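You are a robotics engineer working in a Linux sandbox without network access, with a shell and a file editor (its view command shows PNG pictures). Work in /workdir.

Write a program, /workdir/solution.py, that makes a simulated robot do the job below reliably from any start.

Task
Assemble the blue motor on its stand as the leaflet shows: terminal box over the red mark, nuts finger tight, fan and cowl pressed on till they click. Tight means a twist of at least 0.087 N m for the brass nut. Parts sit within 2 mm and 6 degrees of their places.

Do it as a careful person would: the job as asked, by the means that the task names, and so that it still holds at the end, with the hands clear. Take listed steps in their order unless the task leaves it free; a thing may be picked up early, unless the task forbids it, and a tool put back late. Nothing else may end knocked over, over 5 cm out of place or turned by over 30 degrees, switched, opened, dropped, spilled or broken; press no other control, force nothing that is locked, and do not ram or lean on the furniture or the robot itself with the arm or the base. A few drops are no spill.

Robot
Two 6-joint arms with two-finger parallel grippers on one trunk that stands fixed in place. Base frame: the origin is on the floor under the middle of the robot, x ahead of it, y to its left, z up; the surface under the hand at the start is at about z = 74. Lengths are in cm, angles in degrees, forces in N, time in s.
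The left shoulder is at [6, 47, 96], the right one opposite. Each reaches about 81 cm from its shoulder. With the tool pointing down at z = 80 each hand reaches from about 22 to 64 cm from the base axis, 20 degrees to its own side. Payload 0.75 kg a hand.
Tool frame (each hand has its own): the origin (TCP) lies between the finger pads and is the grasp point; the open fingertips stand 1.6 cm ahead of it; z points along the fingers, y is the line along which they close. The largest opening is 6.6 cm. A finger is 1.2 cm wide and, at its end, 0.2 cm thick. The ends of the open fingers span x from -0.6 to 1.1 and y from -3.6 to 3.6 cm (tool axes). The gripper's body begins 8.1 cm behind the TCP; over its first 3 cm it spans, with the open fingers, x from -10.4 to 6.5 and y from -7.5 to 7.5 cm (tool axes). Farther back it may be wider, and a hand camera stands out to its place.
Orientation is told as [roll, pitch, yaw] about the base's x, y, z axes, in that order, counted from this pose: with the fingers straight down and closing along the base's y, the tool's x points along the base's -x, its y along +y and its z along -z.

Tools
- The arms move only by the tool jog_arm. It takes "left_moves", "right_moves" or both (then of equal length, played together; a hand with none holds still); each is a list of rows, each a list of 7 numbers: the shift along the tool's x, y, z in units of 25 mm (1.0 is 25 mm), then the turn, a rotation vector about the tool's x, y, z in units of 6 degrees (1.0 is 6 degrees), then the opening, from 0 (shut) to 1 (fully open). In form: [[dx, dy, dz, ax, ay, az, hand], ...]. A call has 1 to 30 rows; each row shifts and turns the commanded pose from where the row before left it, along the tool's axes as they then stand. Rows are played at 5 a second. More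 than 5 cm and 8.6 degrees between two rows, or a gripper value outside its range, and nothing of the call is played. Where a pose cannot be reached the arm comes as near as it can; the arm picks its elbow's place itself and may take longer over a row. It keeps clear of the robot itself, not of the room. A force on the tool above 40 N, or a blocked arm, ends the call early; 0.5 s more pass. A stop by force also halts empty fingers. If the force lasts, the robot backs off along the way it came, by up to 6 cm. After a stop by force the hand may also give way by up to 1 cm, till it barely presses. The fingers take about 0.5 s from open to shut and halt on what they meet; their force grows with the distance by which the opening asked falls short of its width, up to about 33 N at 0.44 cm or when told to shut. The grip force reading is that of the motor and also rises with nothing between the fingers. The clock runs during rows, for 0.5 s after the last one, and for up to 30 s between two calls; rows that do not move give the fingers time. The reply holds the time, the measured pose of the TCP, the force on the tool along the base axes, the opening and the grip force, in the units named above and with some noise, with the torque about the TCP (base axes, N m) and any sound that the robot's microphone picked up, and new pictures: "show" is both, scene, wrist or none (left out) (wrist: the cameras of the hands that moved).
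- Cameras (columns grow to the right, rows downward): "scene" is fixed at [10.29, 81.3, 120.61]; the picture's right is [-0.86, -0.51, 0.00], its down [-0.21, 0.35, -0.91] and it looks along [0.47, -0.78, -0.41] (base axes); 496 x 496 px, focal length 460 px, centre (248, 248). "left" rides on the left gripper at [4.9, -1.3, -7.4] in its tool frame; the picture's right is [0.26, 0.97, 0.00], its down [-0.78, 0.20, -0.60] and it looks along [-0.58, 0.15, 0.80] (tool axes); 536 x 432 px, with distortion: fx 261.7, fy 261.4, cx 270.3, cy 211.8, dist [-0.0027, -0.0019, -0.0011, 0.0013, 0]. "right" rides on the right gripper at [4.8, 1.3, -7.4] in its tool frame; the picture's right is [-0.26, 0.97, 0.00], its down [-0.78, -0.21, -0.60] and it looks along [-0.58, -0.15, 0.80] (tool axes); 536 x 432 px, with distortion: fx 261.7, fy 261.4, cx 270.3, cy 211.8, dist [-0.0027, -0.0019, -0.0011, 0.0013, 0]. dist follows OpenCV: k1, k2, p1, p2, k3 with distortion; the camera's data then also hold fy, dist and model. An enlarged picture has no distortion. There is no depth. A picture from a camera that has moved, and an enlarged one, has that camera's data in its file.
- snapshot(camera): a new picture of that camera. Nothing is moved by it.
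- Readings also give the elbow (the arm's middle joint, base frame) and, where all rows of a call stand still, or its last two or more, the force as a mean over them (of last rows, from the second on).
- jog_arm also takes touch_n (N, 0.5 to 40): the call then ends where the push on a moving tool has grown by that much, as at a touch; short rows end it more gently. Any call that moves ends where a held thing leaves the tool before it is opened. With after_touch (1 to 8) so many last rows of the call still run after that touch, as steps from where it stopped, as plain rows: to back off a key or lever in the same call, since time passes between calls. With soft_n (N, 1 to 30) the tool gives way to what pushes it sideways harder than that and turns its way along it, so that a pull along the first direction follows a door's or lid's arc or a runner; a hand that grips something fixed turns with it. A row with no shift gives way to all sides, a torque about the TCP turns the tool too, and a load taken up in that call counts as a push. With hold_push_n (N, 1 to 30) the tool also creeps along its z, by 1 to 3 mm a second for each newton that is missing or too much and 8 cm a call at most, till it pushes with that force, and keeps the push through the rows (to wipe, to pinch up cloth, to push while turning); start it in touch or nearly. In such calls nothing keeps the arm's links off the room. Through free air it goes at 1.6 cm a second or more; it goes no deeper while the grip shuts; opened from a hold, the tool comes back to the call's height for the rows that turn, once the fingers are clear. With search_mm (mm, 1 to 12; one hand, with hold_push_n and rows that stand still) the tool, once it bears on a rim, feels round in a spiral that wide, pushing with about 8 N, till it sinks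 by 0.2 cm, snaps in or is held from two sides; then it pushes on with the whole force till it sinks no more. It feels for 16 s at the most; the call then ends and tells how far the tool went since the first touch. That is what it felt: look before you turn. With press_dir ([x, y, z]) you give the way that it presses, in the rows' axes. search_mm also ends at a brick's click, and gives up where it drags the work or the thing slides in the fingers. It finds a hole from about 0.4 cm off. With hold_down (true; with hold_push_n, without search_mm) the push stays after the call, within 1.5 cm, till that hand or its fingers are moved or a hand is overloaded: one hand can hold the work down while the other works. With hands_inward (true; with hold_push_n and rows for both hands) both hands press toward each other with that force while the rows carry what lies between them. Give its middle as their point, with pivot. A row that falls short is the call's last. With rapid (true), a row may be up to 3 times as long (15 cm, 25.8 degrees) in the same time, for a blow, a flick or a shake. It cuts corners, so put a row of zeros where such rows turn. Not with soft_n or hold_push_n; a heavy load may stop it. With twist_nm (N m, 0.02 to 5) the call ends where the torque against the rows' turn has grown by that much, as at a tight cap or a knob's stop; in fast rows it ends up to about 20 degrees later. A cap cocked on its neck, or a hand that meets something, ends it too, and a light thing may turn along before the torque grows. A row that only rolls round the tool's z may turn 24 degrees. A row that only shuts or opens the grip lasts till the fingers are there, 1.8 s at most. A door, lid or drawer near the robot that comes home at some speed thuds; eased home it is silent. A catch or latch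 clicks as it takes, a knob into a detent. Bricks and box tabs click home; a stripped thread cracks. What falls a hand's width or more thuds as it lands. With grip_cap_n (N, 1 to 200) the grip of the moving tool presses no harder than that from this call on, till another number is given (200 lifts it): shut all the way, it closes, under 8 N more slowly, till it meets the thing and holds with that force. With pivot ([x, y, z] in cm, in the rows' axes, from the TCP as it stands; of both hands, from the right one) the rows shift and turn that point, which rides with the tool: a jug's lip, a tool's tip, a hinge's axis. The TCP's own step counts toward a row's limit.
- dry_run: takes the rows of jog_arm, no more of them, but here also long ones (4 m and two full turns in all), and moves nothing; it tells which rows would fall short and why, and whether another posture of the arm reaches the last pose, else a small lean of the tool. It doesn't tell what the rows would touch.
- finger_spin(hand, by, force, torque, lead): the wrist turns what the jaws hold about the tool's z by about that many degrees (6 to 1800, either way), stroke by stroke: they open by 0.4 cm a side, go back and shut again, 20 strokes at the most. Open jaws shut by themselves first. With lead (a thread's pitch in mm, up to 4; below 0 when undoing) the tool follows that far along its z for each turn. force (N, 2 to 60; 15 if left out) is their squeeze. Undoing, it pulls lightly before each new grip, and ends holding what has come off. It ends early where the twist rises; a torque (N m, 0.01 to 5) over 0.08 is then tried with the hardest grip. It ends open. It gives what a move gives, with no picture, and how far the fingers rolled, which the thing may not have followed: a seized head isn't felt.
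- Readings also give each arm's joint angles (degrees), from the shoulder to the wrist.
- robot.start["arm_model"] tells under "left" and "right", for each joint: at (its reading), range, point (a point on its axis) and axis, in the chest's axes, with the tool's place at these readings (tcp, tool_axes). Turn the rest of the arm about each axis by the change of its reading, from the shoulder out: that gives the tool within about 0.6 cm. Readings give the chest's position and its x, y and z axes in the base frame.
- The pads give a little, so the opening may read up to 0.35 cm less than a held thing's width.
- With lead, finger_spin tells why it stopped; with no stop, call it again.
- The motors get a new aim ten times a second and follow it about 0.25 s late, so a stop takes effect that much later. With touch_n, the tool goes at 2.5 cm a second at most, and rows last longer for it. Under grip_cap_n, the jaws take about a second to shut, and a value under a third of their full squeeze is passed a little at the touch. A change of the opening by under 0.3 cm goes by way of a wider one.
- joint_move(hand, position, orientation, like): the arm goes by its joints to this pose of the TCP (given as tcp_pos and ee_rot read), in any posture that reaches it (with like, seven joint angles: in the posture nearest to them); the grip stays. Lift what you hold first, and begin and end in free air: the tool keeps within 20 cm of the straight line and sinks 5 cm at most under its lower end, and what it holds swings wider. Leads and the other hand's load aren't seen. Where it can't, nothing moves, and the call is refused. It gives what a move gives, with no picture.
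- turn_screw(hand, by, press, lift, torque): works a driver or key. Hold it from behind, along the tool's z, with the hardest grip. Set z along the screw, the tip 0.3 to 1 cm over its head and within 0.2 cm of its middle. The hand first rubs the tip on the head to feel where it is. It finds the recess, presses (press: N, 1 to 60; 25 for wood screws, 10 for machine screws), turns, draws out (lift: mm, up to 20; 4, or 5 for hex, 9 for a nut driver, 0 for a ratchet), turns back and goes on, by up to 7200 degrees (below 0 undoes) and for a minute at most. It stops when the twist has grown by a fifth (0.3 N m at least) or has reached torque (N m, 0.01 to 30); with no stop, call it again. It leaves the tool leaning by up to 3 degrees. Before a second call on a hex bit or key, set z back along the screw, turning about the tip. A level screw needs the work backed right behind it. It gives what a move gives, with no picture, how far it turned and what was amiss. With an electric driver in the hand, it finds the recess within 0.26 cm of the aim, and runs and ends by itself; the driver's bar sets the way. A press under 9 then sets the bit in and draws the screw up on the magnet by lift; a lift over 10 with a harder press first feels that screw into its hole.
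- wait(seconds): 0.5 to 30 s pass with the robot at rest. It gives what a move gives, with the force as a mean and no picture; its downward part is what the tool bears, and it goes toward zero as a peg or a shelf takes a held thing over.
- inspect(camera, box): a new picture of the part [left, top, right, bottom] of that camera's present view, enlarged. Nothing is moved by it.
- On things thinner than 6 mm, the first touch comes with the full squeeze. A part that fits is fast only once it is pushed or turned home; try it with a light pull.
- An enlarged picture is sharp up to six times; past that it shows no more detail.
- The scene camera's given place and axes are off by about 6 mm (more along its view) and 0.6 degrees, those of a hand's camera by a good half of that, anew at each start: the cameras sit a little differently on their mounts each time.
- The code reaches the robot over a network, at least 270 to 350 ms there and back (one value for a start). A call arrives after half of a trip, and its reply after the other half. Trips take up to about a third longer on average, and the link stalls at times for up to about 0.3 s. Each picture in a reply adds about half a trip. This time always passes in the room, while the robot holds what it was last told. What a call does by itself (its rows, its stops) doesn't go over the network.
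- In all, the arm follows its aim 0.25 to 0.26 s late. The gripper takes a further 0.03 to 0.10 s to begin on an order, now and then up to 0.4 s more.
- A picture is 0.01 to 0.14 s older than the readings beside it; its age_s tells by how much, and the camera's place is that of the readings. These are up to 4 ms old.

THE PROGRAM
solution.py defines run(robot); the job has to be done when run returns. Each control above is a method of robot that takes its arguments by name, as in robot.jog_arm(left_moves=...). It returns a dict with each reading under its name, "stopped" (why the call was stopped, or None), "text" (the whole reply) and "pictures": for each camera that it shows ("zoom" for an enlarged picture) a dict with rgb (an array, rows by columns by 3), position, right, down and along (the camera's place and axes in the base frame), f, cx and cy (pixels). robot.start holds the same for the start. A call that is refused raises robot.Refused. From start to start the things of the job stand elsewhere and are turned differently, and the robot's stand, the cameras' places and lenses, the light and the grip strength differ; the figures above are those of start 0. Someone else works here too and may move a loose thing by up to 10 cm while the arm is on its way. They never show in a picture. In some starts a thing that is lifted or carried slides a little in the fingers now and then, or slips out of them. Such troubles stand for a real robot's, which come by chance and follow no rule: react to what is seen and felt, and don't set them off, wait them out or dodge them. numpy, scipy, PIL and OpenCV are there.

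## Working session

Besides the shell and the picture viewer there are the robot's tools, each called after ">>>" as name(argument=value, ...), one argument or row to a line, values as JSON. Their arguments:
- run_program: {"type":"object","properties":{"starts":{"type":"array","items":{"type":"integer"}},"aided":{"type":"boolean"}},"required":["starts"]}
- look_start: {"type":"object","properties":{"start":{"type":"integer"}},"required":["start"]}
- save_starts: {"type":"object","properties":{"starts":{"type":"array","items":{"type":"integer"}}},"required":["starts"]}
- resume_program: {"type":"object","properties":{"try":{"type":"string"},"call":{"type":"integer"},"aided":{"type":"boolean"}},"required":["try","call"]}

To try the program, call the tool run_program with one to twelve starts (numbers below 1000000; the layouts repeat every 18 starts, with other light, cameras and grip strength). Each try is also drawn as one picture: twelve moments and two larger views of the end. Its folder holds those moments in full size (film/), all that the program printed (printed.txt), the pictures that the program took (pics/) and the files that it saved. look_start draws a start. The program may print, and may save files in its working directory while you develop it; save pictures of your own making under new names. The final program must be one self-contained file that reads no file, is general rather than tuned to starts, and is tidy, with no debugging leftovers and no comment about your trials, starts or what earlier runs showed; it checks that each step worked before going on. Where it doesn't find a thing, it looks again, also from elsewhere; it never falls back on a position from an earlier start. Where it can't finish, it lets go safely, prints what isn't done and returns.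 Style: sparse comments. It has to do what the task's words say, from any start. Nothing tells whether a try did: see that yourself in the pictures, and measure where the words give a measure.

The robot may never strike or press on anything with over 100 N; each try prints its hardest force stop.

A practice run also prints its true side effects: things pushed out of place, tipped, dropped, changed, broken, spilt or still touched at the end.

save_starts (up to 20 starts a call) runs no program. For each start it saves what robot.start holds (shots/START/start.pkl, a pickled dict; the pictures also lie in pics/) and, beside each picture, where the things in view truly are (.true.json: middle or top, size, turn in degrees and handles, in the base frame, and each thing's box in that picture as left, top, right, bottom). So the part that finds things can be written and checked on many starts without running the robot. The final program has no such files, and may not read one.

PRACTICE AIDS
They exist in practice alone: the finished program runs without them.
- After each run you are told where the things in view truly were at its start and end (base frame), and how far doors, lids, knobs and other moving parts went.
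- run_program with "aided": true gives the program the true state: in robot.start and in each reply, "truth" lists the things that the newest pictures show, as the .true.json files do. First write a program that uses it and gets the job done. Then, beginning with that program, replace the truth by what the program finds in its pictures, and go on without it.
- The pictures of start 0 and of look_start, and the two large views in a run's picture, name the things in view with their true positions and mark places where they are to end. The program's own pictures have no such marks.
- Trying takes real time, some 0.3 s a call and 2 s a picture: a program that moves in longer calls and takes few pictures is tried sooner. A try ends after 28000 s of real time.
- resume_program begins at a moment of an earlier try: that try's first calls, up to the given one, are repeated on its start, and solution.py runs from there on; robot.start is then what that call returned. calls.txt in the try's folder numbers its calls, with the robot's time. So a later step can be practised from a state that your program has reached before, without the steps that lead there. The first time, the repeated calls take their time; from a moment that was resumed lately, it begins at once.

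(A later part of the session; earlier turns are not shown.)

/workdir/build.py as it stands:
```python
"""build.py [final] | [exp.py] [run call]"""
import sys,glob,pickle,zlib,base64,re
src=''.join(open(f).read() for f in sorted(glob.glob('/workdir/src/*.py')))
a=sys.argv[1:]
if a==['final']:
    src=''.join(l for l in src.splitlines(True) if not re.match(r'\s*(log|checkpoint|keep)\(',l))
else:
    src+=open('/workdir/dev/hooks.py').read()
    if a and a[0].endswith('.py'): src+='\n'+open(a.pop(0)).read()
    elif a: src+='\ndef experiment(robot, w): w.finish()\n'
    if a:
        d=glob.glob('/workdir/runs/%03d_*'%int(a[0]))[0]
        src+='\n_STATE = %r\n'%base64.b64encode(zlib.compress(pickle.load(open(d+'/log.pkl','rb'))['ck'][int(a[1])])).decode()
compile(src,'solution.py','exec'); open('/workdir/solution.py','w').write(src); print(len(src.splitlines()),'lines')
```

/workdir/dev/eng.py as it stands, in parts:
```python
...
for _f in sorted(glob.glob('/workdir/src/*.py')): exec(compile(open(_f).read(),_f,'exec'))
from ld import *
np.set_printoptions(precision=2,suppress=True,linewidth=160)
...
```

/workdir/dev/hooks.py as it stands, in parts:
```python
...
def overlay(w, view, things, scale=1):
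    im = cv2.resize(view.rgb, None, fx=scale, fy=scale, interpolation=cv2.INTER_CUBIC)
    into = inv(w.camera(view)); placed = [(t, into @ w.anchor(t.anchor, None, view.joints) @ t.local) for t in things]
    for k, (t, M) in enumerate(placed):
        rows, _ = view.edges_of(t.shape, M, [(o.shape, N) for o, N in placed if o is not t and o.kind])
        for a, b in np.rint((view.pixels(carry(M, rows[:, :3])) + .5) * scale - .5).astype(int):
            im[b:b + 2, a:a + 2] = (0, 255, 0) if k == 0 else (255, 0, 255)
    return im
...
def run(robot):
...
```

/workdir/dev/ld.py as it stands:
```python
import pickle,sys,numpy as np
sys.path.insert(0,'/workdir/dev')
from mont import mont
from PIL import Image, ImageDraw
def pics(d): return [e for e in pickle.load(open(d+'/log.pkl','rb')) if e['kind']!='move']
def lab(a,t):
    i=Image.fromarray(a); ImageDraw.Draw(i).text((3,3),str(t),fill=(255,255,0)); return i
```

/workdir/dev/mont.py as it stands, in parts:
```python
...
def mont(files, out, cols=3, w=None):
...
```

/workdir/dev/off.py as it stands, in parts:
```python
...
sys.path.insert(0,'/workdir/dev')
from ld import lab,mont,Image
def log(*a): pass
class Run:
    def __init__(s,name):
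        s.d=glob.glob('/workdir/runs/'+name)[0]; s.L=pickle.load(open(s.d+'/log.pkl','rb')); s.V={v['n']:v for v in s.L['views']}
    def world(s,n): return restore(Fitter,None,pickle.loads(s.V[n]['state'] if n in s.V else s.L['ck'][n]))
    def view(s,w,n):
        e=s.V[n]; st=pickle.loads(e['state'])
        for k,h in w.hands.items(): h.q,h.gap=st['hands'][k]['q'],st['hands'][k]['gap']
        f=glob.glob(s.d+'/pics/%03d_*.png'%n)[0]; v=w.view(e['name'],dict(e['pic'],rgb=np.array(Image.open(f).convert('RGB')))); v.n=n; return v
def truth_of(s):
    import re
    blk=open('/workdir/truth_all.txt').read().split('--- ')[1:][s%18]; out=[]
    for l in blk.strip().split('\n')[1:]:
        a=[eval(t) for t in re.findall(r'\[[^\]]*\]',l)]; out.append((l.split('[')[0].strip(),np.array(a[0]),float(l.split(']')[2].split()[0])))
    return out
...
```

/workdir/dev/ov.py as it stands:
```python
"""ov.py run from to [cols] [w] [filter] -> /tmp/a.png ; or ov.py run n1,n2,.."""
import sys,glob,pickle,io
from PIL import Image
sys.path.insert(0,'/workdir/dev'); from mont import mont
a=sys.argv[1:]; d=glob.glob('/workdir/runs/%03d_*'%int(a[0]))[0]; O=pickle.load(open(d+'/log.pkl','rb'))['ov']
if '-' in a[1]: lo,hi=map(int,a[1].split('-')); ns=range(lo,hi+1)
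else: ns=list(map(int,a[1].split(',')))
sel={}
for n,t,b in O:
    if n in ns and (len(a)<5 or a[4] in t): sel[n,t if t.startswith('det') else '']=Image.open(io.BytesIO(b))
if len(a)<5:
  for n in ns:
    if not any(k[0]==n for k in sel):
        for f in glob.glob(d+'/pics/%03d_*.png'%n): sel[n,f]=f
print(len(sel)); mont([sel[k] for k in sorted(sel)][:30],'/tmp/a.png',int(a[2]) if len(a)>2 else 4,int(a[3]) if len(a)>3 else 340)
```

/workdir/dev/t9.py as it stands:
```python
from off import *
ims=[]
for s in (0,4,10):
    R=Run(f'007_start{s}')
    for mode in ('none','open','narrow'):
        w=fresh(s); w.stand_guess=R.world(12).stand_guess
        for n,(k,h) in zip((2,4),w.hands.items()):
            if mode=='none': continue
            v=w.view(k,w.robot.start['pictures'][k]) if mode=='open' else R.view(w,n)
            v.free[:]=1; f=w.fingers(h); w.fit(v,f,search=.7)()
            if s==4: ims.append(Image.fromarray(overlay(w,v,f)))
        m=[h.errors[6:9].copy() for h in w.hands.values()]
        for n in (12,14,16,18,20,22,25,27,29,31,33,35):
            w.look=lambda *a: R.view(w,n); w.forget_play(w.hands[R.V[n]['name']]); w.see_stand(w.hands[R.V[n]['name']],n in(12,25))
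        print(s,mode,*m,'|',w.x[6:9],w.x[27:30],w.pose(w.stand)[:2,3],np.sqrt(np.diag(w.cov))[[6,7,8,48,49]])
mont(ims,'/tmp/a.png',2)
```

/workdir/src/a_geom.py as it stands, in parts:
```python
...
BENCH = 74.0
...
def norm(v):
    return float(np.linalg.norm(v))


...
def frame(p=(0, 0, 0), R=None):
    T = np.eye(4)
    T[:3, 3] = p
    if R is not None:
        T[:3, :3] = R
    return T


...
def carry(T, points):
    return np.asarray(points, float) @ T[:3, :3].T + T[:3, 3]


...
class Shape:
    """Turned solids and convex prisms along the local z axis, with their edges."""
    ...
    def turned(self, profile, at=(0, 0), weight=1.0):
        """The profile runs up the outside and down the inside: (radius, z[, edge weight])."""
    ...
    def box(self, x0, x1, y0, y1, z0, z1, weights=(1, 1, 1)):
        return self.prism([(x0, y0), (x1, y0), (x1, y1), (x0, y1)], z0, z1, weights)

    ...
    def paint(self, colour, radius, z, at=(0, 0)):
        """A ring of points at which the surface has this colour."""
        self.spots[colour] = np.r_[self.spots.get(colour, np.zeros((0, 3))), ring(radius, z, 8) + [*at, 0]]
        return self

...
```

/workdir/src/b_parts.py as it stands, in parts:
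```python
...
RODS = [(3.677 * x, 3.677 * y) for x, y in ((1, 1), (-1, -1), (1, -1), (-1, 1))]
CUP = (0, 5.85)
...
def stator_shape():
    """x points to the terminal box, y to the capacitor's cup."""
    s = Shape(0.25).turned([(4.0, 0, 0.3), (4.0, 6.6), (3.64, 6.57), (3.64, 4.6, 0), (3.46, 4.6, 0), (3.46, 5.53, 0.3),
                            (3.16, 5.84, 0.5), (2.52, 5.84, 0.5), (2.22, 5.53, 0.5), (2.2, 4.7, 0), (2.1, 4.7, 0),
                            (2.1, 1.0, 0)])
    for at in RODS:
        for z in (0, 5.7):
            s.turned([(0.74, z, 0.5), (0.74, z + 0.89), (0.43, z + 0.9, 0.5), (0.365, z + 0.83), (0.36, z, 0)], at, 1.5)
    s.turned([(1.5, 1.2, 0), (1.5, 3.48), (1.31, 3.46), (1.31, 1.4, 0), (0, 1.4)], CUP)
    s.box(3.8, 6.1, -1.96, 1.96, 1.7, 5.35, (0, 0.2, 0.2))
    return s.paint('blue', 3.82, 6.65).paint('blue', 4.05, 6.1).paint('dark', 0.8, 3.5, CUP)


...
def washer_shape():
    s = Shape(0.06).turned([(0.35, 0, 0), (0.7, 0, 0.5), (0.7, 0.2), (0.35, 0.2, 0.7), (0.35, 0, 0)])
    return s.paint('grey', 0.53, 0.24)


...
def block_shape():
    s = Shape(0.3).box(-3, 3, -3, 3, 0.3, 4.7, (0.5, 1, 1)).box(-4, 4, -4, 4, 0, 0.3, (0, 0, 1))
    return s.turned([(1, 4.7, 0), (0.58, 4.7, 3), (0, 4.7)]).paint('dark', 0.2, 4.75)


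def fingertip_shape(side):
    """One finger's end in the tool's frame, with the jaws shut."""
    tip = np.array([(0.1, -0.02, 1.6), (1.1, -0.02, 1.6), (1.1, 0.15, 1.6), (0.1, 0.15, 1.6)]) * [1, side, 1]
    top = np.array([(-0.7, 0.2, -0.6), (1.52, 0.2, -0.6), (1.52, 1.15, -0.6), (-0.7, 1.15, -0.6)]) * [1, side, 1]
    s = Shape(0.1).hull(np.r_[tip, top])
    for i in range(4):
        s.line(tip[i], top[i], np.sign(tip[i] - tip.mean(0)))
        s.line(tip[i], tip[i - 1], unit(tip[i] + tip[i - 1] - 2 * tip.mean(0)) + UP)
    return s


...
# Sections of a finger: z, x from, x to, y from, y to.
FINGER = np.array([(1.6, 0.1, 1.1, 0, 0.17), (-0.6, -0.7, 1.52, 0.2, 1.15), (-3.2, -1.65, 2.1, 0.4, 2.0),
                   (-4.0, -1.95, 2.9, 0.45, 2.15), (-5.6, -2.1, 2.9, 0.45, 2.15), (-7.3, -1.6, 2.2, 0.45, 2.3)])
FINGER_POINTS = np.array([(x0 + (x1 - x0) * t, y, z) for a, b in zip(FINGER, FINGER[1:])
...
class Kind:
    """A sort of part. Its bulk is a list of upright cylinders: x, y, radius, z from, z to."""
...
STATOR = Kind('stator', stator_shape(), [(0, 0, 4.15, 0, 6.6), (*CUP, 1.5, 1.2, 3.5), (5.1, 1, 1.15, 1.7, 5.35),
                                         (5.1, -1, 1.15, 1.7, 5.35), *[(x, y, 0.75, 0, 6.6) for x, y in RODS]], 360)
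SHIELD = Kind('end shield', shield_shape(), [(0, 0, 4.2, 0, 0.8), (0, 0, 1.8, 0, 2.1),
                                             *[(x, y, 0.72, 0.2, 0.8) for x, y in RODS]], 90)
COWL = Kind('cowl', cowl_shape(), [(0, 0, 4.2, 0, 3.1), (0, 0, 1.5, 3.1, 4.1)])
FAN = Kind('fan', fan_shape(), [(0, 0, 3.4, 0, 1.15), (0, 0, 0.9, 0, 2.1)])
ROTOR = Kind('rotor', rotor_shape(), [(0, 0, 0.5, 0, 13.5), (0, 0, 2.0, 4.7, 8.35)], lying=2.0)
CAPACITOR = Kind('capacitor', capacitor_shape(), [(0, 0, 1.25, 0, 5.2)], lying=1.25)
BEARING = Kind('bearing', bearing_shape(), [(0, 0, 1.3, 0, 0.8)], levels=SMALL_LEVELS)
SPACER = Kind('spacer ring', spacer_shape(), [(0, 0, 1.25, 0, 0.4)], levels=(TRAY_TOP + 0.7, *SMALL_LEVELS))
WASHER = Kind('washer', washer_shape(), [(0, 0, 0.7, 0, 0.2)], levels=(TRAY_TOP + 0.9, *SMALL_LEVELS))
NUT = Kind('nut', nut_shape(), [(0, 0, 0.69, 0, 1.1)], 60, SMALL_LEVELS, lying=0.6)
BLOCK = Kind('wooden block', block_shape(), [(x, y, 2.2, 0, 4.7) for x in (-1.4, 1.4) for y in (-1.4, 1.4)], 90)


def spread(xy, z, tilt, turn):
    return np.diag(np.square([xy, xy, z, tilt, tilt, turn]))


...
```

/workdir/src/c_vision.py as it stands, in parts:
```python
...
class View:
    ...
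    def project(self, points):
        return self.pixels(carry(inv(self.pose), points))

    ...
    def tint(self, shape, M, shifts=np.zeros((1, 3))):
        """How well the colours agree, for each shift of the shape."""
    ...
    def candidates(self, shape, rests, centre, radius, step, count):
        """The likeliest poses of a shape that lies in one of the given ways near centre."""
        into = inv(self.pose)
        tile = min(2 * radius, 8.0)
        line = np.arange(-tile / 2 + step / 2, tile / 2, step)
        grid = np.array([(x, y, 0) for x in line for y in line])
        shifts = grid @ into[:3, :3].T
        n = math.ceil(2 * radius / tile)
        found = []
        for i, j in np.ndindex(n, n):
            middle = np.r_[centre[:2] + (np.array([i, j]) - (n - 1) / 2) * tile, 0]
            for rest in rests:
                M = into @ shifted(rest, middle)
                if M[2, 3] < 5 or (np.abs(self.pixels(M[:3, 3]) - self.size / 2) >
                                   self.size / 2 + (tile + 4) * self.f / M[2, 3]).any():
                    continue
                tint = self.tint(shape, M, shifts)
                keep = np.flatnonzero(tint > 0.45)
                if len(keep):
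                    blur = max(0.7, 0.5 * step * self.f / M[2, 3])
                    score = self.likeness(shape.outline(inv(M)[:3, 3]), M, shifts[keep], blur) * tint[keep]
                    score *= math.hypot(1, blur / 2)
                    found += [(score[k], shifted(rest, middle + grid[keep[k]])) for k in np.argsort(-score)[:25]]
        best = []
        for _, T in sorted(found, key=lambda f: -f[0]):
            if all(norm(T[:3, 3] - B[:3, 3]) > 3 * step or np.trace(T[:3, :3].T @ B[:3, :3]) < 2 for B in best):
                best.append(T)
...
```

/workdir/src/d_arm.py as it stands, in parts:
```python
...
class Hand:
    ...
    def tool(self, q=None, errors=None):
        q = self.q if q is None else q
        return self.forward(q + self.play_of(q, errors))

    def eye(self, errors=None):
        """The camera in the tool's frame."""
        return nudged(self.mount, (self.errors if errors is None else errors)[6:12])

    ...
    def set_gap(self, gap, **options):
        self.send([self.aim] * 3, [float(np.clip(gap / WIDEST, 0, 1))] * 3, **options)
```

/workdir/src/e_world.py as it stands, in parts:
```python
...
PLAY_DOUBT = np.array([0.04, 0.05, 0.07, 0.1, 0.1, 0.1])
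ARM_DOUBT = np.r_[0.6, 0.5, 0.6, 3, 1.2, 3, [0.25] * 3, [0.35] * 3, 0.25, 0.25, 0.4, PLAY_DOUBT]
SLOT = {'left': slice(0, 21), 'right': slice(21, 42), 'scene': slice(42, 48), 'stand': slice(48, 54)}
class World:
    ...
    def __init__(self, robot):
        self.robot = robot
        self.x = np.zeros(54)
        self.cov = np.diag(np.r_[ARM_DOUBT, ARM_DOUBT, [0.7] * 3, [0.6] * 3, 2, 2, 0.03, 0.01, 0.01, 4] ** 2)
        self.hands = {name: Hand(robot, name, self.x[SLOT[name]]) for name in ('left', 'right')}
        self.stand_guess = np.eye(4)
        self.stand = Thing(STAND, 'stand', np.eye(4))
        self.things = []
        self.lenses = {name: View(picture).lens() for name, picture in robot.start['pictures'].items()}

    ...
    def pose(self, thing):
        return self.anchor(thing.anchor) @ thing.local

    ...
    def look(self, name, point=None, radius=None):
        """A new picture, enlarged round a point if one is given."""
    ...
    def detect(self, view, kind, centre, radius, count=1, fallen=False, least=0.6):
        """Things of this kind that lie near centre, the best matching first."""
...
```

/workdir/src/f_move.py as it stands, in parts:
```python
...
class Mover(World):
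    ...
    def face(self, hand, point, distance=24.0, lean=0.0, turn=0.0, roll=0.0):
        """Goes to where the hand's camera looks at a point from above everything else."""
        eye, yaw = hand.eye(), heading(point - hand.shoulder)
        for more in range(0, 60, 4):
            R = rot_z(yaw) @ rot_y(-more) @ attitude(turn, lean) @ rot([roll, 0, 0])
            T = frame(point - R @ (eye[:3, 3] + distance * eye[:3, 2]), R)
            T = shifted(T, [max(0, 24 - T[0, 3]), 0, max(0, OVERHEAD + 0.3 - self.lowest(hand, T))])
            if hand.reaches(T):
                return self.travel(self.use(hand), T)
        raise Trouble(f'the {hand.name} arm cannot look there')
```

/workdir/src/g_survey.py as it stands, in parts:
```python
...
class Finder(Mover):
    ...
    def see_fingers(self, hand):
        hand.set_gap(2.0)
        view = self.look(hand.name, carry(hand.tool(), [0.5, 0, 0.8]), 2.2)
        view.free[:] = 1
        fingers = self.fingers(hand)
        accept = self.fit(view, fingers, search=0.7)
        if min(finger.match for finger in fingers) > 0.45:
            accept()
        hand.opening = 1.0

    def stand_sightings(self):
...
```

```bash
cd /workdir && cat >> dev/ld.py <<'E'
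def picfiles(d,L):
    import glob,os
    F=sorted((f for f in glob.glob(d+'/pics/*.png') if not os.path.basename(f).startswith('000')),key=lambda f:int(os.path.basename(f).split('_')[0]))
    V=[v['n'] for v in L['views'] if v['n']>0]
    if len(F)!=len(V): print('pics',len(F),'views',len(V))
    return dict(zip(V,F))
E
python - <<'E'
p='/workdir/dev/off.py'; s=open(p).read()
s=s.replace("from ld import lab,mont,Image","from ld import lab,mont,Image,picfiles").replace("for v in s.L['views']}","for v in s.L['views']}; s.F=picfiles(s.d,s.L)").replace("glob.glob(s.d+'/pics/%03d_*.png'%n)[0]","s.F[n]")
open(p,'w').write(s)
p='/workdir/dev/ov.py'; s=open(p).read()
s=s.replace("from mont import mont","from ld import *").replace("d=glob.glob('/workdir/runs/%03d_*'%int(a[0]))[0]; O=pickle.load(open(d+'/log.pkl','rb'))['ov']","d=glob.glob('/workdir/runs/%03d_*%s'%(int(a[0].split('s')[0]),'start'+a[0].split('s')[1] if 's' in a[0] else ''))[0]; L=pickle.load(open(d+'/log.pkl','rb')); O=L['ov']; F=picfiles(d,L)")
s=s.replace("for f in glob.glob(d+'/pics/%03d_*.png'%n): sel[n,f]=f","if n in F: sel[n,'']=lab(np.array(Image.open(F[n]).convert('RGB')),n)")
open(p,'w').write(s)
p='/workdir/build.py'; s=open(p).read()
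s=s.replace("glob.glob('/workdir/runs/%03d_*'%int(a[0]))[0]","glob.glob('/workdir/runs/%03d_*%s'%(int(a[0].split('s')[0]),'start'+a[0].split('s')[1] if 's' in a[0] else ''))[0]")
open(p,'w').write(s)
E
cd dev && rm /tmp/a.png; python t9.py
```

```text
0 none [0. 0. 0.] [0. 0. 0.] | [0.18 0.1  0.21] [0.24 0.06 0.13] [59.62  8.11] [0.05 0.06 0.12 0.09 0.09]
0 open [0.41 0.05 0.16] [ 0.46 -0.02  0.32] | [0.39 0.07 0.26] [0.41 0.   0.35] [59.41  8.2 ] [0.02 0.03 0.04 0.06 0.07]
0 narrow [0.4  0.11 0.23] [ 0.48 -0.05  0.26] | [0.34 0.12 0.41] [ 0.4  -0.05  0.4 ] [59.44  8.22] [0.03 0.02 0.05 0.06 0.08]
4 none [0. 0. 0.] [0. 0. 0.] | [ 0.11 -0.42  0.24] [-0.65  0.08  0.46] [44.31 13.08] [0.05 0.05 0.07 0.11 0.1 ]
4 open [ 0.43 -0.36  0.25] [-0.39 -0.07  0.54] | [ 0.39 -0.47  0.42] [-0.45 -0.    0.6 ] [43.91 13.14] [0.02 0.03 0.04 0.08 0.07]
4 narrow [ 0.44 -0.35  0.27] [-0.36 -0.13  0.48] | [ 0.35 -0.4   0.55] [-0.46 -0.1   0.68] [44.05 13.08] [0.02 0.02 0.04 0.09 0.07]
10 none [0. 0. 0.] [0. 0. 0.] | [-0.15  0.15 -0.13] [-0.48  0.02  0.08] [44.55 -7.33] [0.05 0.06 0.12 0.1  0.1 ]
10 open [ 0.16  0.13 -0.19] [-0.19 -0.06  0.1 ] | [ 0.09  0.06 -0.09] [-0.25 -0.08  0.17] [44.17 -7.33] [0.02 0.03 0.04 0.08 0.07]
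10 narrow [ 0.1   0.16 -0.09] [-0.19 -0.12  0.05] | [0.02 0.12 0.11] [-0.26 -0.14  0.24] [44.23 -7.37] [0.03 0.02 0.06 0.08 0.07]
```

View /tmp/a.png

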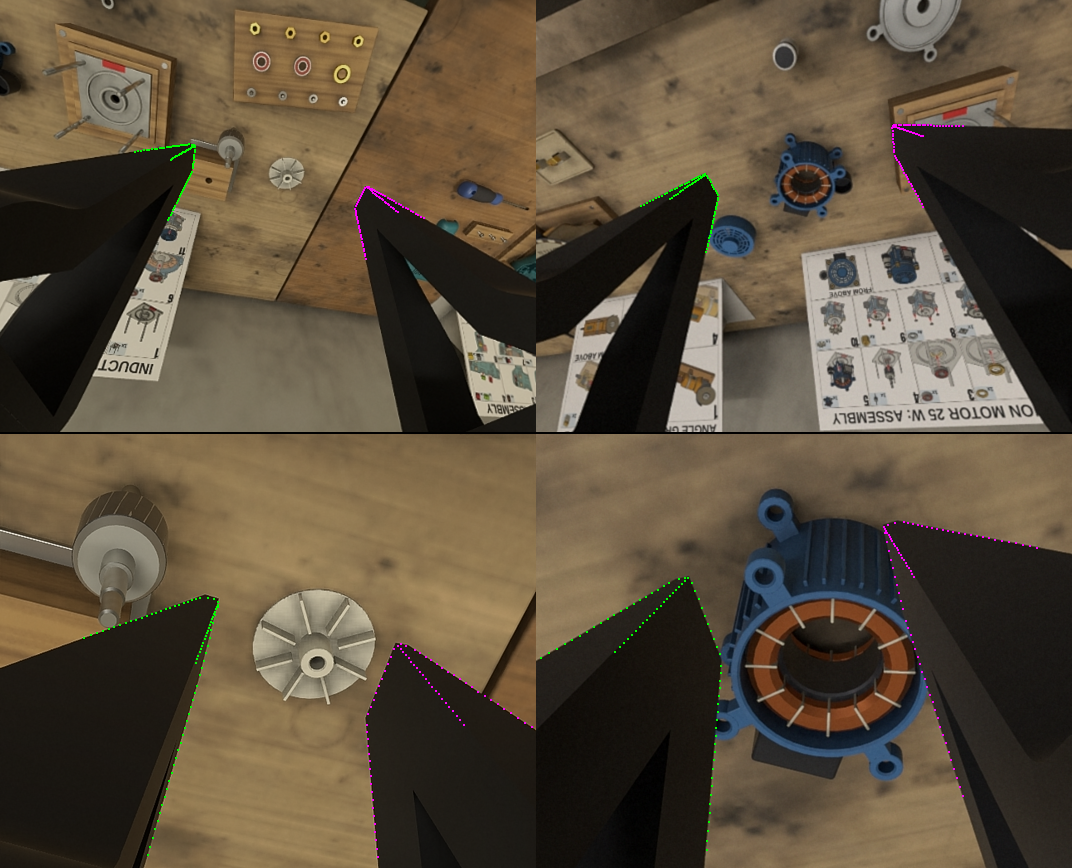

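```bash
cd /workdir && python - <<'E'
p='/workdir/src/b_parts.py'; s=open(p).read()
s=s.replace("[(0.1, -0.02, 1.6), (1.1, -0.02, 1.6), (1.1, 0.15, 1.6), (0.1, 0.15, 1.6)]","[(-0.17, -0.02, 1.58), (0.83, -0.02, 1.58), (0.83, 0.15, 1.58), (-0.17, 0.15, 1.58)]")
s=s.replace("[(-0.7, 0.2, -0.6), (1.52, 0.2, -0.6), (1.52, 1.15, -0.6), (-0.7, 1.15, -0.6)]","[(-0.97, 0.2, -0.6), (1.25, 0.2, -0.6), (1.25, 1.15, -0.6), (-0.97, 1.15, -0.6)]")
s=s.replace("""[(1.6, 0.1, 1.1, 0, 0.17), (-0.6, -0.7, 1.52, 0.2, 1.15), (-3.2, -1.65, 2.1, 0.4, 2.0),
                   (-4.0, -1.95, 2.9, 0.45, 2.15), (-5.6, -2.1, 2.9, 0.45, 2.15), (-7.3, -1.6, 2.2, 0.45, 2.3)]""","""[(1.58, -0.17, 0.83, 0, 0.17), (-0.6, -0.97, 1.25, 0.2, 1.15), (-3.2, -1.9, 1.85, 0.4, 2.0),
                   (-4.0, -2.2, 2.6, 0.45, 2.15), (-5.6, -2.4, 2.6, 0.45, 2.15), (-7.3, -1.9, 1.9, 0.45, 2.3)]""")
open(p,'w').write(s)
p='/workdir/src/e_world.py'; s=open(p).read()
s=s.replace("np.r_[0.6, 0.5, 0.6, 3, 1.2, 3, [0.25] * 3,","np.r_[1, 0.7, 0.7, 3, 1.5, 3, [0.35] * 3,").replace("2, 2, 0.03, 0.01, 0.01, 4]","3, 3, 0.03, 0.01, 0.01, 4]")
open(p,'w').write(s)
p='/workdir/src/g_survey.py'; s=open(p).read()
s=s.replace("""        hand.set_gap(2.0)
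        view = self.look(hand.name, carry(hand.tool(), [0.5, 0, 0.8]), 2.2)
""","""        view = self.look(hand.name, carry(hand.tool(), [0.3, 0, 0.8]), 4.5)
""").replace("        hand.opening = 1.0\n","").replace("search=0.7","search=0.9")
open(p,'w').write(s)
E
cat > dev/t10.py <<'E'
from off import *
NAMES={'rotor':ROTOR,'spacer ring':SPACER,'ball bearing':BEARING,'stator':STATOR,'end shield':SHIELD,'run capacitor':CAPACITOR,'tie rod washer':WASHER,'cooling fan':FAN,'fan cowl':COWL,'brass nut':NUT,'block':BLOCK}
ims=[]
for s in map(int,sys.argv[1].split(',')):
    R=Run(f'007_start{s}'); T=truth_of(s); tt={}; res={}
    for n in [n for n in R.V if n>36]:
        w=R.world(n); v=R.view(w,n); c=v.pose[:3,3]+v.pose[:3,2]*(75-v.pose[2,3])/v.pose[2,2]; zoom=v.f>300; F=[]
        for name,K in NAMES.items():
            if K.span<1.4 and not zoom: continue
            t0=time.time(); f=w.detect(v,K,c,16 if zoom else 24,4 if K in(NUT,WASHER) else 2 if K is BEARING else 1,least=.45); tt[name]=tt.get(name,0)+time.time()-t0
            for t in f:
                e=min([(t.local[:2,3]-p[:2]) for nm,p,_ in T if nm==name] or [t.local[:2,3]],key=norm); res.setdefault(name,[]).append('%s%d:%.2f/%.1f'%('z' if zoom else 'w',n,t.match,t.tint)+('(%.1f,%.1f)'%tuple(e) if norm(e)<2.5 or K is BLOCK else 'XX'))
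            F+=f
        if zoom or len(sys.argv)>2: ims.append(lab(overlay(w,v,F),n))
    for k in NAMES: print(s,k,'%.1fs'%tt[k],' '.join(res.get(k,[])))
mont(ims,'/tmp/a.png',4,380)
E
cd dev && python t10.py 4,0
```

```text
4 rotor 2.1s w54:0.87/0.8(-0.7,0.1) w60:0.79/0.9(-0.3,0.0) z61:0.81/0.9(-0.2,0.1)
4 spacer ring 0.3s z61:0.93/1.0(-0.3,0.2)
4 ball bearing 0.2s z52:0.99/1.0(-0.5,0.2) z61:0.97/1.0(-0.3,0.2) z61:0.96/1.0(-0.3,0.2)
4 stator 46.2s w38:0.68/0.9(-2.0,-0.9) z39:0.82/0.9(-1.9,-0.8) w41:0.75/0.9(-2.0,-0.8) w47:0.70/0.9(-2.0,-0.9) w51:0.73/0.8(-2.1,-0.6)
4 end shield 12.1s w51:0.81/0.8(-0.5,0.1) z52:0.82/0.8(-0.5,0.2) w54:0.47/1.0XX
4 run capacitor 1.8s w38:0.87/0.8(-0.4,-0.1) z39:0.93/0.9(-0.4,-0.1) z52:0.51/0.6XX z55:0.50/0.7XX
4 tie rod washer 1.6s z39:0.77/1.0XX z42:0.75/0.6XX z42:0.57/0.9XX z42:0.56/1.0XX z45:0.57/1.0XX z52:0.91/1.0(-0.5,0.2) z52:0.87/1.0XX z52:0.79/1.0XX z52:0.75/1.0XX z55:0.72/1.0XX z55:0.62/1.0XX z55:0.61/1.0XX z55:0.60/1.0XX z58:0.48/1.0XX z58:0.46/1.0XX z61:0.98/1.0(-0.4,0.2) z61:0.97/1.0(-0.4,0.2) z61:0.95/1.0(-0.4,0.2) z61:0.92/1.0(-0.3,0.2)
4 cooling fan 1.6s w41:0.52/0.9XX z42:0.51/0.7XX w51:0.47/1.0XX w54:0.86/1.0(-0.6,0.1) w57:0.94/1.0(-0.6,0.1) z58:0.93/1.0(-0.6,0.1) w60:0.80/1.0(-0.3,0.2) z61:0.86/1.0(-0.2,0.2)
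4 fan cowl 1.3s w38:0.79/0.8(-0.4,0.0) w41:0.83/1.0(-0.4,0.0) w44:0.83/1.0(-0.4,0.0) z45:0.87/1.0(-0.4,0.1) w47:0.84/1.0(-0.3,-0.1)
4 brass nut 0.9s z61:0.84/1.0XX z61:0.79/1.0(-0.4,0.2) z61:0.78/1.0(-0.4,0.2)
4 block 5.2s w38:0.45/0.7(44.1,14.2) w51:0.56/1.0(43.5,13.1) w54:0.50/1.0(43.9,13.4) w57:0.49/1.0(53.1,28.0) z58:0.52/1.0(53.1,28.0)
0 rotor 1.8s 
0 spacer ring 0.3s z58:0.99/1.0(-0.2,0.1) z61:0.90/1.0(-0.5,0.2)
0 ball bearing 0.3s z55:0.98/1.0(-0.2,0.3) z58:0.97/1.0(-0.3,0.1) z61:0.86/1.0(-0.4,0.3) z61:0.85/1.0(-0.3,0.3)
0 stator 37.0s w41:0.67/0.8(-0.9,-1.3) z42:0.79/0.8(-0.9,-1.3)
0 end shield 7.8s w38:0.52/0.8(-0.5,0.2) w41:0.62/1.0(-0.3,0.3) w44:0.72/1.0(-0.1,0.3) z45:0.76/1.0(-0.2,0.2) w47:0.69/1.0(-0.1,0.2)
0 run capacitor 1.6s w38:0.70/0.8(-0.2,0.1) w51:0.81/0.7(-0.4,0.4) z52:0.90/0.8(-0.3,0.5) w54:0.95/0.9(-0.2,0.2) z55:0.96/0.9(-0.2,0.2) w57:0.71/0.9(-0.2,0.0) w60:0.74/0.9(-0.4,0.3)
0 tie rod washer 1.2s z45:0.86/1.0XX z45:0.78/1.0XX z45:0.78/1.0XX z45:0.76/1.0XX z55:0.94/1.0(-0.2,0.3) z55:0.92/1.0(-0.2,0.3) z55:0.81/0.8XX z58:1.00/1.0(-0.2,0.1) z58:1.00/1.0(-0.2,0.1) z58:0.97/1.0(-0.2,0.1) z58:0.82/1.0XX z61:0.84/1.0(-0.4,0.3) z61:0.84/1.0(-0.4,0.3) z61:0.83/1.0(-0.4,0.4) z61:0.75/0.8XX
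0 cooling fan 1.2s w47:0.50/1.0XX w57:0.63/0.9(-0.3,0.1) z58:0.74/0.9(-0.2,0.2)
0 fan cowl 1.0s w38:0.76/0.8(-0.3,0.3) w41:0.85/1.0(-0.2,0.3) w44:0.79/1.0(-0.2,0.3) z45:0.82/1.0(-0.1,0.3) w47:0.83/1.0(-0.2,0.3) z48:0.85/1.0(-0.1,0.3)
0 brass nut 1.0s z61:0.83/1.0(-0.4,0.3) z61:0.83/1.0(-0.3,0.3) z61:0.82/1.0(-0.4,0.2) z61:0.81/1.0XX
0 block 4.6s w41:0.48/0.9(68.3,12.5) w54:0.55/1.0(59.0,8.7) z55:0.48/0.9(59.1,8.8)
```

View /tmp/a.png

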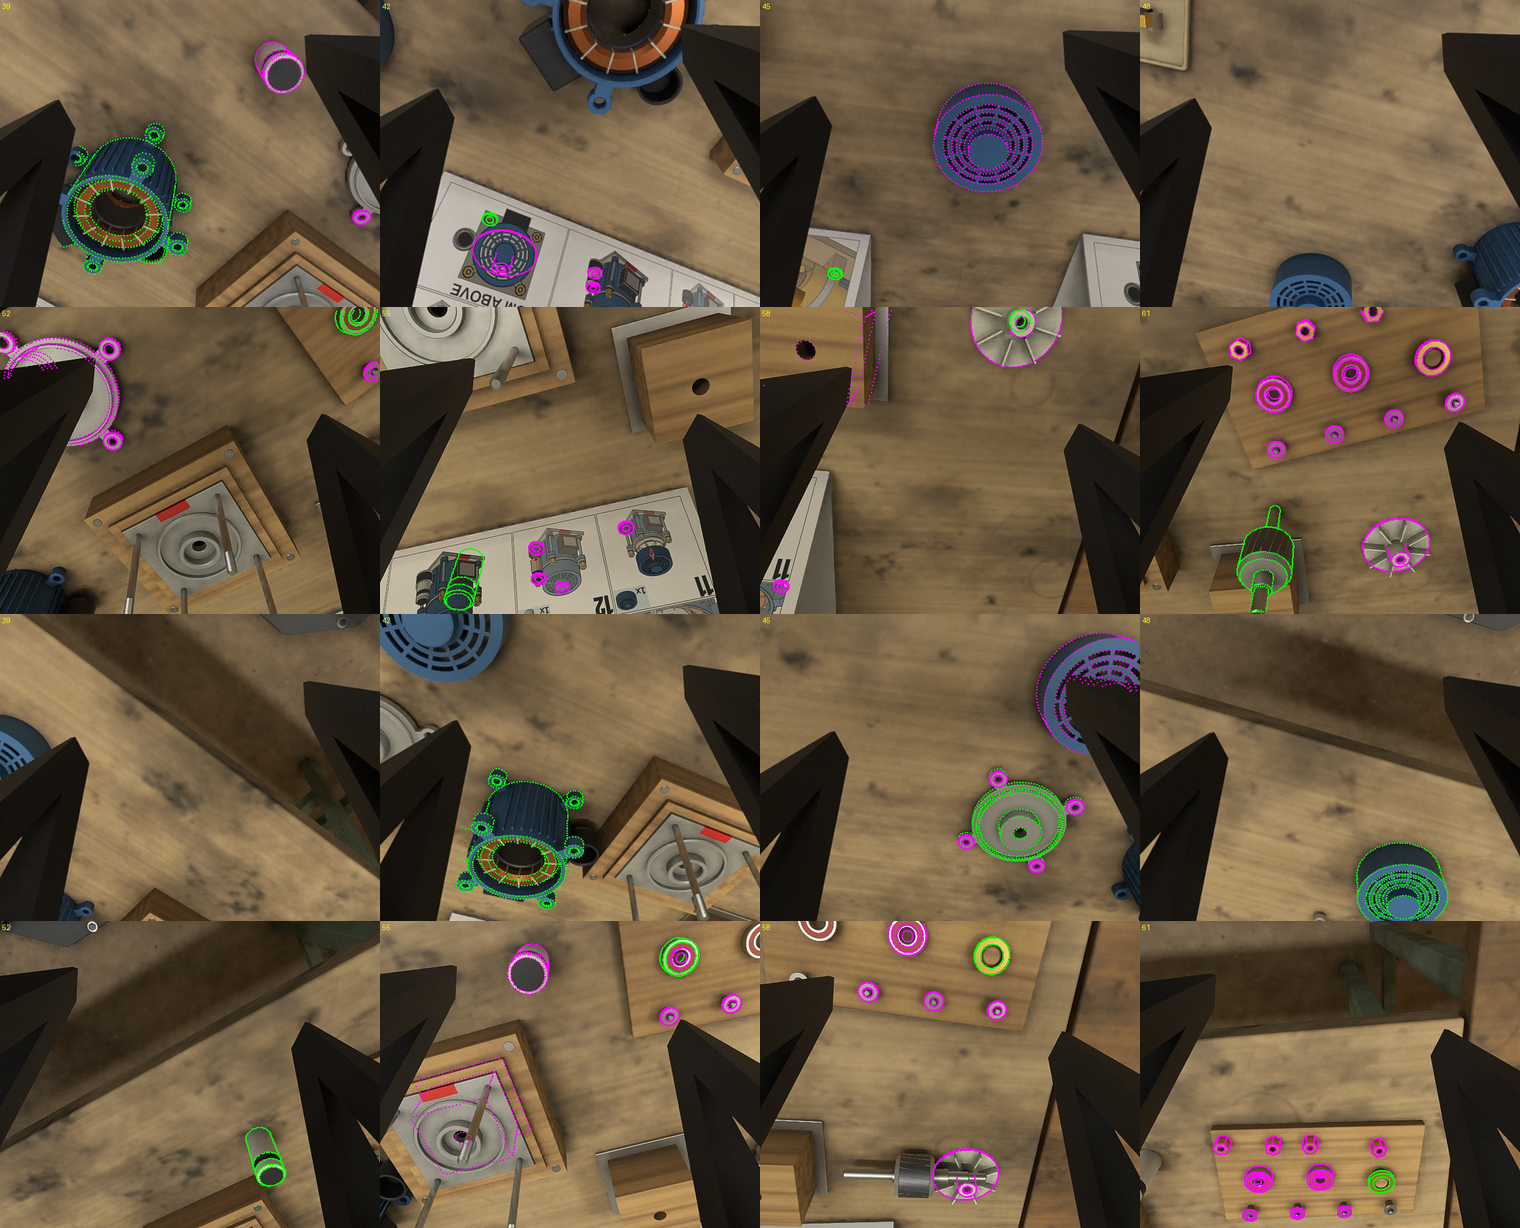

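```bash
cd /workdir/dev && cat > t11.py <<'E'
from off import *
ims=[]
def ortho(v,z,x0,x1,y0,y1,S):
    Y,X=np.meshgrid(np.arange(y1,y0,-1/S),np.arange(x1,x0,-1/S)); uv=v.project(np.dstack([X,Y,X*0+z])).astype(np.float32)
    im=cv2.remap(v.rgb,uv,None,cv2.INTER_LINEAR)
    for x in range(x0,x1,2): cv2.putText(im,'-%d'%x,(0,int((x1-x)*S)+4),0,.35,(255,255,0))
    for y in range(y0,y1,2): cv2.putText(im,'|%d'%y,(int((y1-y)*S)-1,10),0,.3,(255,255,0))
    return Image.fromarray(im)
R=Run('007_start4')
for n,z in((55,79.3),(54,79.3),(57,79.3),(54,74.3)):
    w=R.world(n); ims.append(ortho(R.view(w,n),z,44,62,20,38,20))
w=R.world(61); ims.append(ortho(R.view(w,60),75,22,46,26,50,15))
ims+= [R.F[54],R.F[41],R.F[5]]
mont(ims,'/tmp/a.png',4,380)
E
python t11.py
```

```text
(no output)
```

View /tmp/a.png

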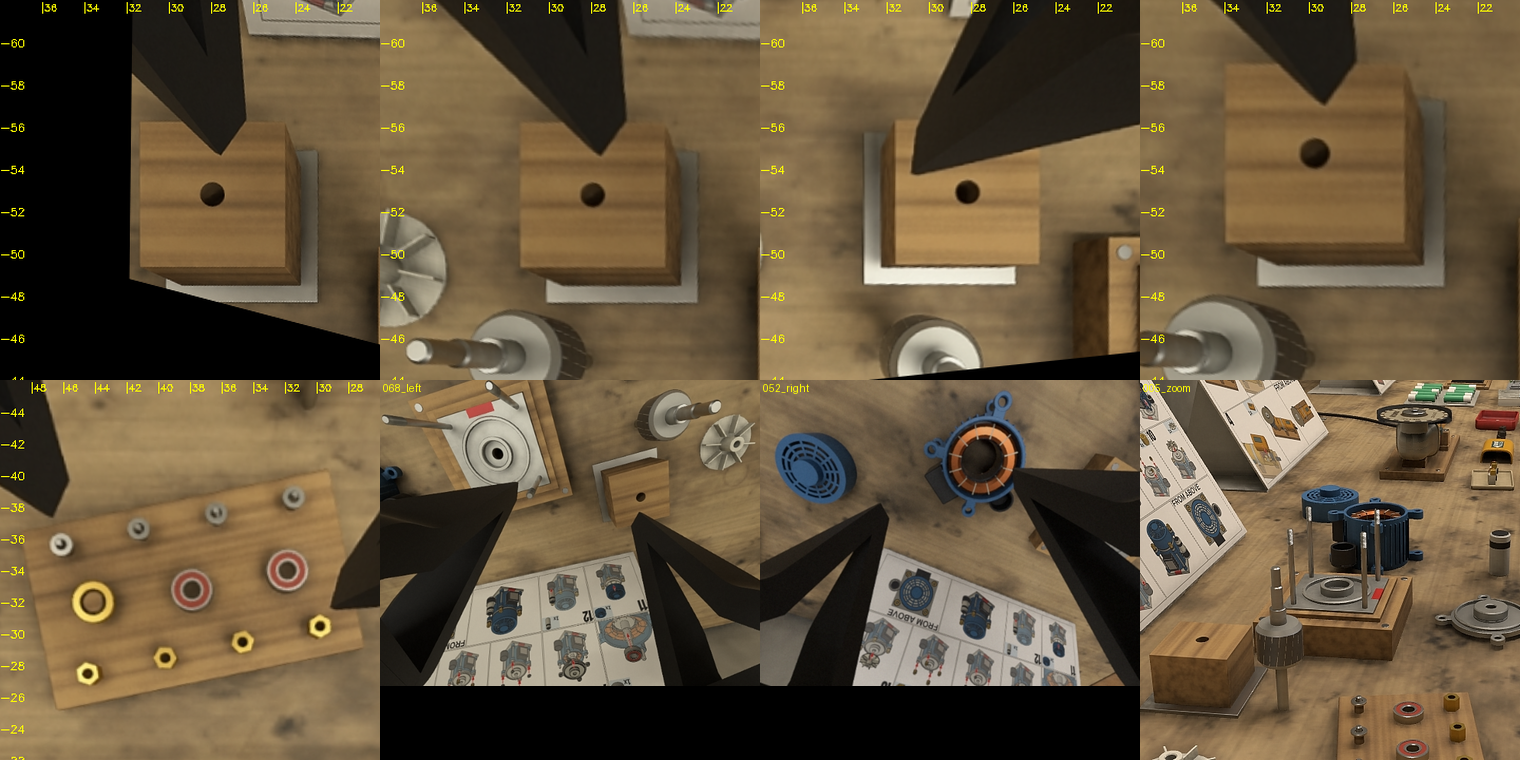

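```bash
cd /workdir && python - <<'E'
p='/workdir/src/b_parts.py'; s=open(p).read()
s=s.replace("""    s = Shape(0.3).box(-3, 3, -3, 3, 0.3, 4.7, (0.5, 1, 1)).box(-4, 4, -4, 4, 0, 0.3, (0, 0, 1))
    return s.turned([(1, 4.7, 0), (0.58, 4.7, 3), (0, 4.7)]).paint('dark', 0.2, 4.75)""","""    s = Shape(0.3).box(-3.45, 3.45, -3.45, 3.45, 0.2, 5.35, (0.5, 0.3, 0.5)).box(-4.4, 4.4, -4.4, 4.4, 0, 0.2, (0, 0, 1))
    s.turned([(1, 5.35, 0), (0.58, 5.35, 3), (0, 5.35)])
    return s.paint('dark', 0.2, 5.4).paint('wood', 2.0, 5.4)""")
s=s.replace("[(x, y, 2.2, 0, 4.7) for x in (-1.4, 1.4) for y in (-1.4, 1.4)], 90)","[(0, 0, 5.8, 0, 0.2), *[(x / 2, y / 2, 2.3, 0, 5.35) for x, y in RODS]], 90)")
s=s.replace("(0, 0, 2.0, 4.7, 8.35)], lying=2.0)","(0, 0, 2.0, 4.7, 8.35)], 0, (BENCH, BENCH + 0.7), 2.0)")
s=s.replace("Kind('washer', washer_shape(), [(0, 0, 0.7, 0, 0.2)]","Kind('washer', washer_shape(), [(0, 0, 0.7, 0, 0.2)]")
s=s.replace("""

def spread(""","""
NEEDED = {STATOR: 1, COWL: 1, SHIELD: 1, FAN: 1, ROTOR: 1, CAPACITOR: 1, BLOCK: 1, BEARING: 2, SPACER: 1, NUT: 4, WASHER: 4}


def spread(""",1).replace("90)\n\nNEEDED","90)\nNEEDED")
s=s.replace("return s.paint('blue', 3.82, 6.65).paint('blue', 4.05, 6.1).paint('dark', 0.8, 3.5, CUP)","return s.paint('blue', 3.82, 6.65).paint('blue', 4.05, 6.1).paint('wood', 2.8, 5.9).paint('dark', 0.8, 3.5, CUP)")
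s=s.replace("'wood'","'brown'")
open(p,'w').write(s)
p='/workdir/src/c_vision.py'; s=open(p).read()
s=s.replace("""                     'dark':""","""                     'brown': lambda: r - b - 0.3,
                     'dark':""")
s=s.replace("""        found = []
        for i, j in np.ndindex(n, n):""","""        found = []
        for i, j in np.ndindex(n, n):""")
s=s.replace("""                keep = np.flatnonzero(tint > 0.45)
""","""                if 'blue' in shape.spots and self.tint(shape, M, shifts, ['blue']).max() < 0.3:
                    break
                keep = np.flatnonzero(tint > 0.45)
""") if 0 else s
open(p,'w').write(s)
p='/workdir/src/f_move.py'; s=open(p).read()
s=s.replace("T = frame(point - R @ (eye[:3, 3] + distance * eye[:3, 2]), R)","T = frame(point - R @ carry(eye, [0, -0.25 * distance, 0.97 * distance]), R)")
open(p,'w').write(s)
E
cd dev; cat > t12.py <<'E'
from off import *
import cProfile,pstats
R=Run('007_start4'); w=R.world(38); v=R.view(w,38)
cProfile.run('print([t.match for t in w.detect(v,STATOR,[40,-5],24)])','/tmp/p'); pstats.Stats('/tmp/p').sort_stats('cumtime').print_stats(9)
for n in (54,55,57,58,60):
    w=R.world(n); v=R.view(w,n); print([(t.match,t.local[:3,3]) for t in w.detect(v,BLOCK,[50,25],24,least=.4)],[(round(t.match,2),t.local[:3,3]) for K in (BEARING,SPACER) for t in w.detect(v,K,[40,25],24,2,least=.4)])
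E
python t12.py | grep -v '^$' | cut -c1-170
```

```text
[0.6786385610385612]
Wed Dec 23 15:36:36 2026    /tmp/p
         620205 function calls (620040 primitive calls) in 5.199 seconds
   Ordered by: cumulative time
   List reduced from 226 to 9 due to restriction <9>
   ncalls  tottime  percall  cumtime  percall filename:lineno(function)
        1    0.000    0.000    5.199    5.199 {built-in method builtins.exec}
        1    0.000    0.000    5.199    5.199 <string>:1(<module>)
        1    0.002    0.002    5.199    5.199 /workdir/src/e_world.py:168(detect)
        1    0.063    0.063    5.036    5.036 /workdir/src/c_vision.py:116(candidates)
     2129    0.376    0.000    2.600    0.001 /workdir/src/c_vision.py:94(tint)
     6975    2.422    0.000    2.591    0.000 /workdir/src/a_geom.py:192(hides)
      588    0.083    0.000    2.067    0.004 /workdir/src/a_geom.py:177(outline)
     6073    0.252    0.000    0.739    0.000 /workdir/src/c_vision.py:38(shows)
    50821    0.637    0.000    0.637    0.000 {method 'reduce' of 'numpy.ufunc' objects}
[(0.8502651948106188, array([52.88, 28.01, 73.88]))] []
[(0.9237566647621228, array([52.92, 28.05, 73.81]))] []
[(0.9355062266975018, array([52.95, 28.13, 73.88]))] []
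[(0.41657494076344914, array([54.86, 28.17, 73.99]))] []
[(0.4949479946887214, array([31.56, 37.44, 74.01]))] [(0.99, array([32.63, 37.87, 74.95])), (0.97, array([33.8 , 31.97, 74.96])), (1.0, array([31.82, 43.85, 75.63]))]
```

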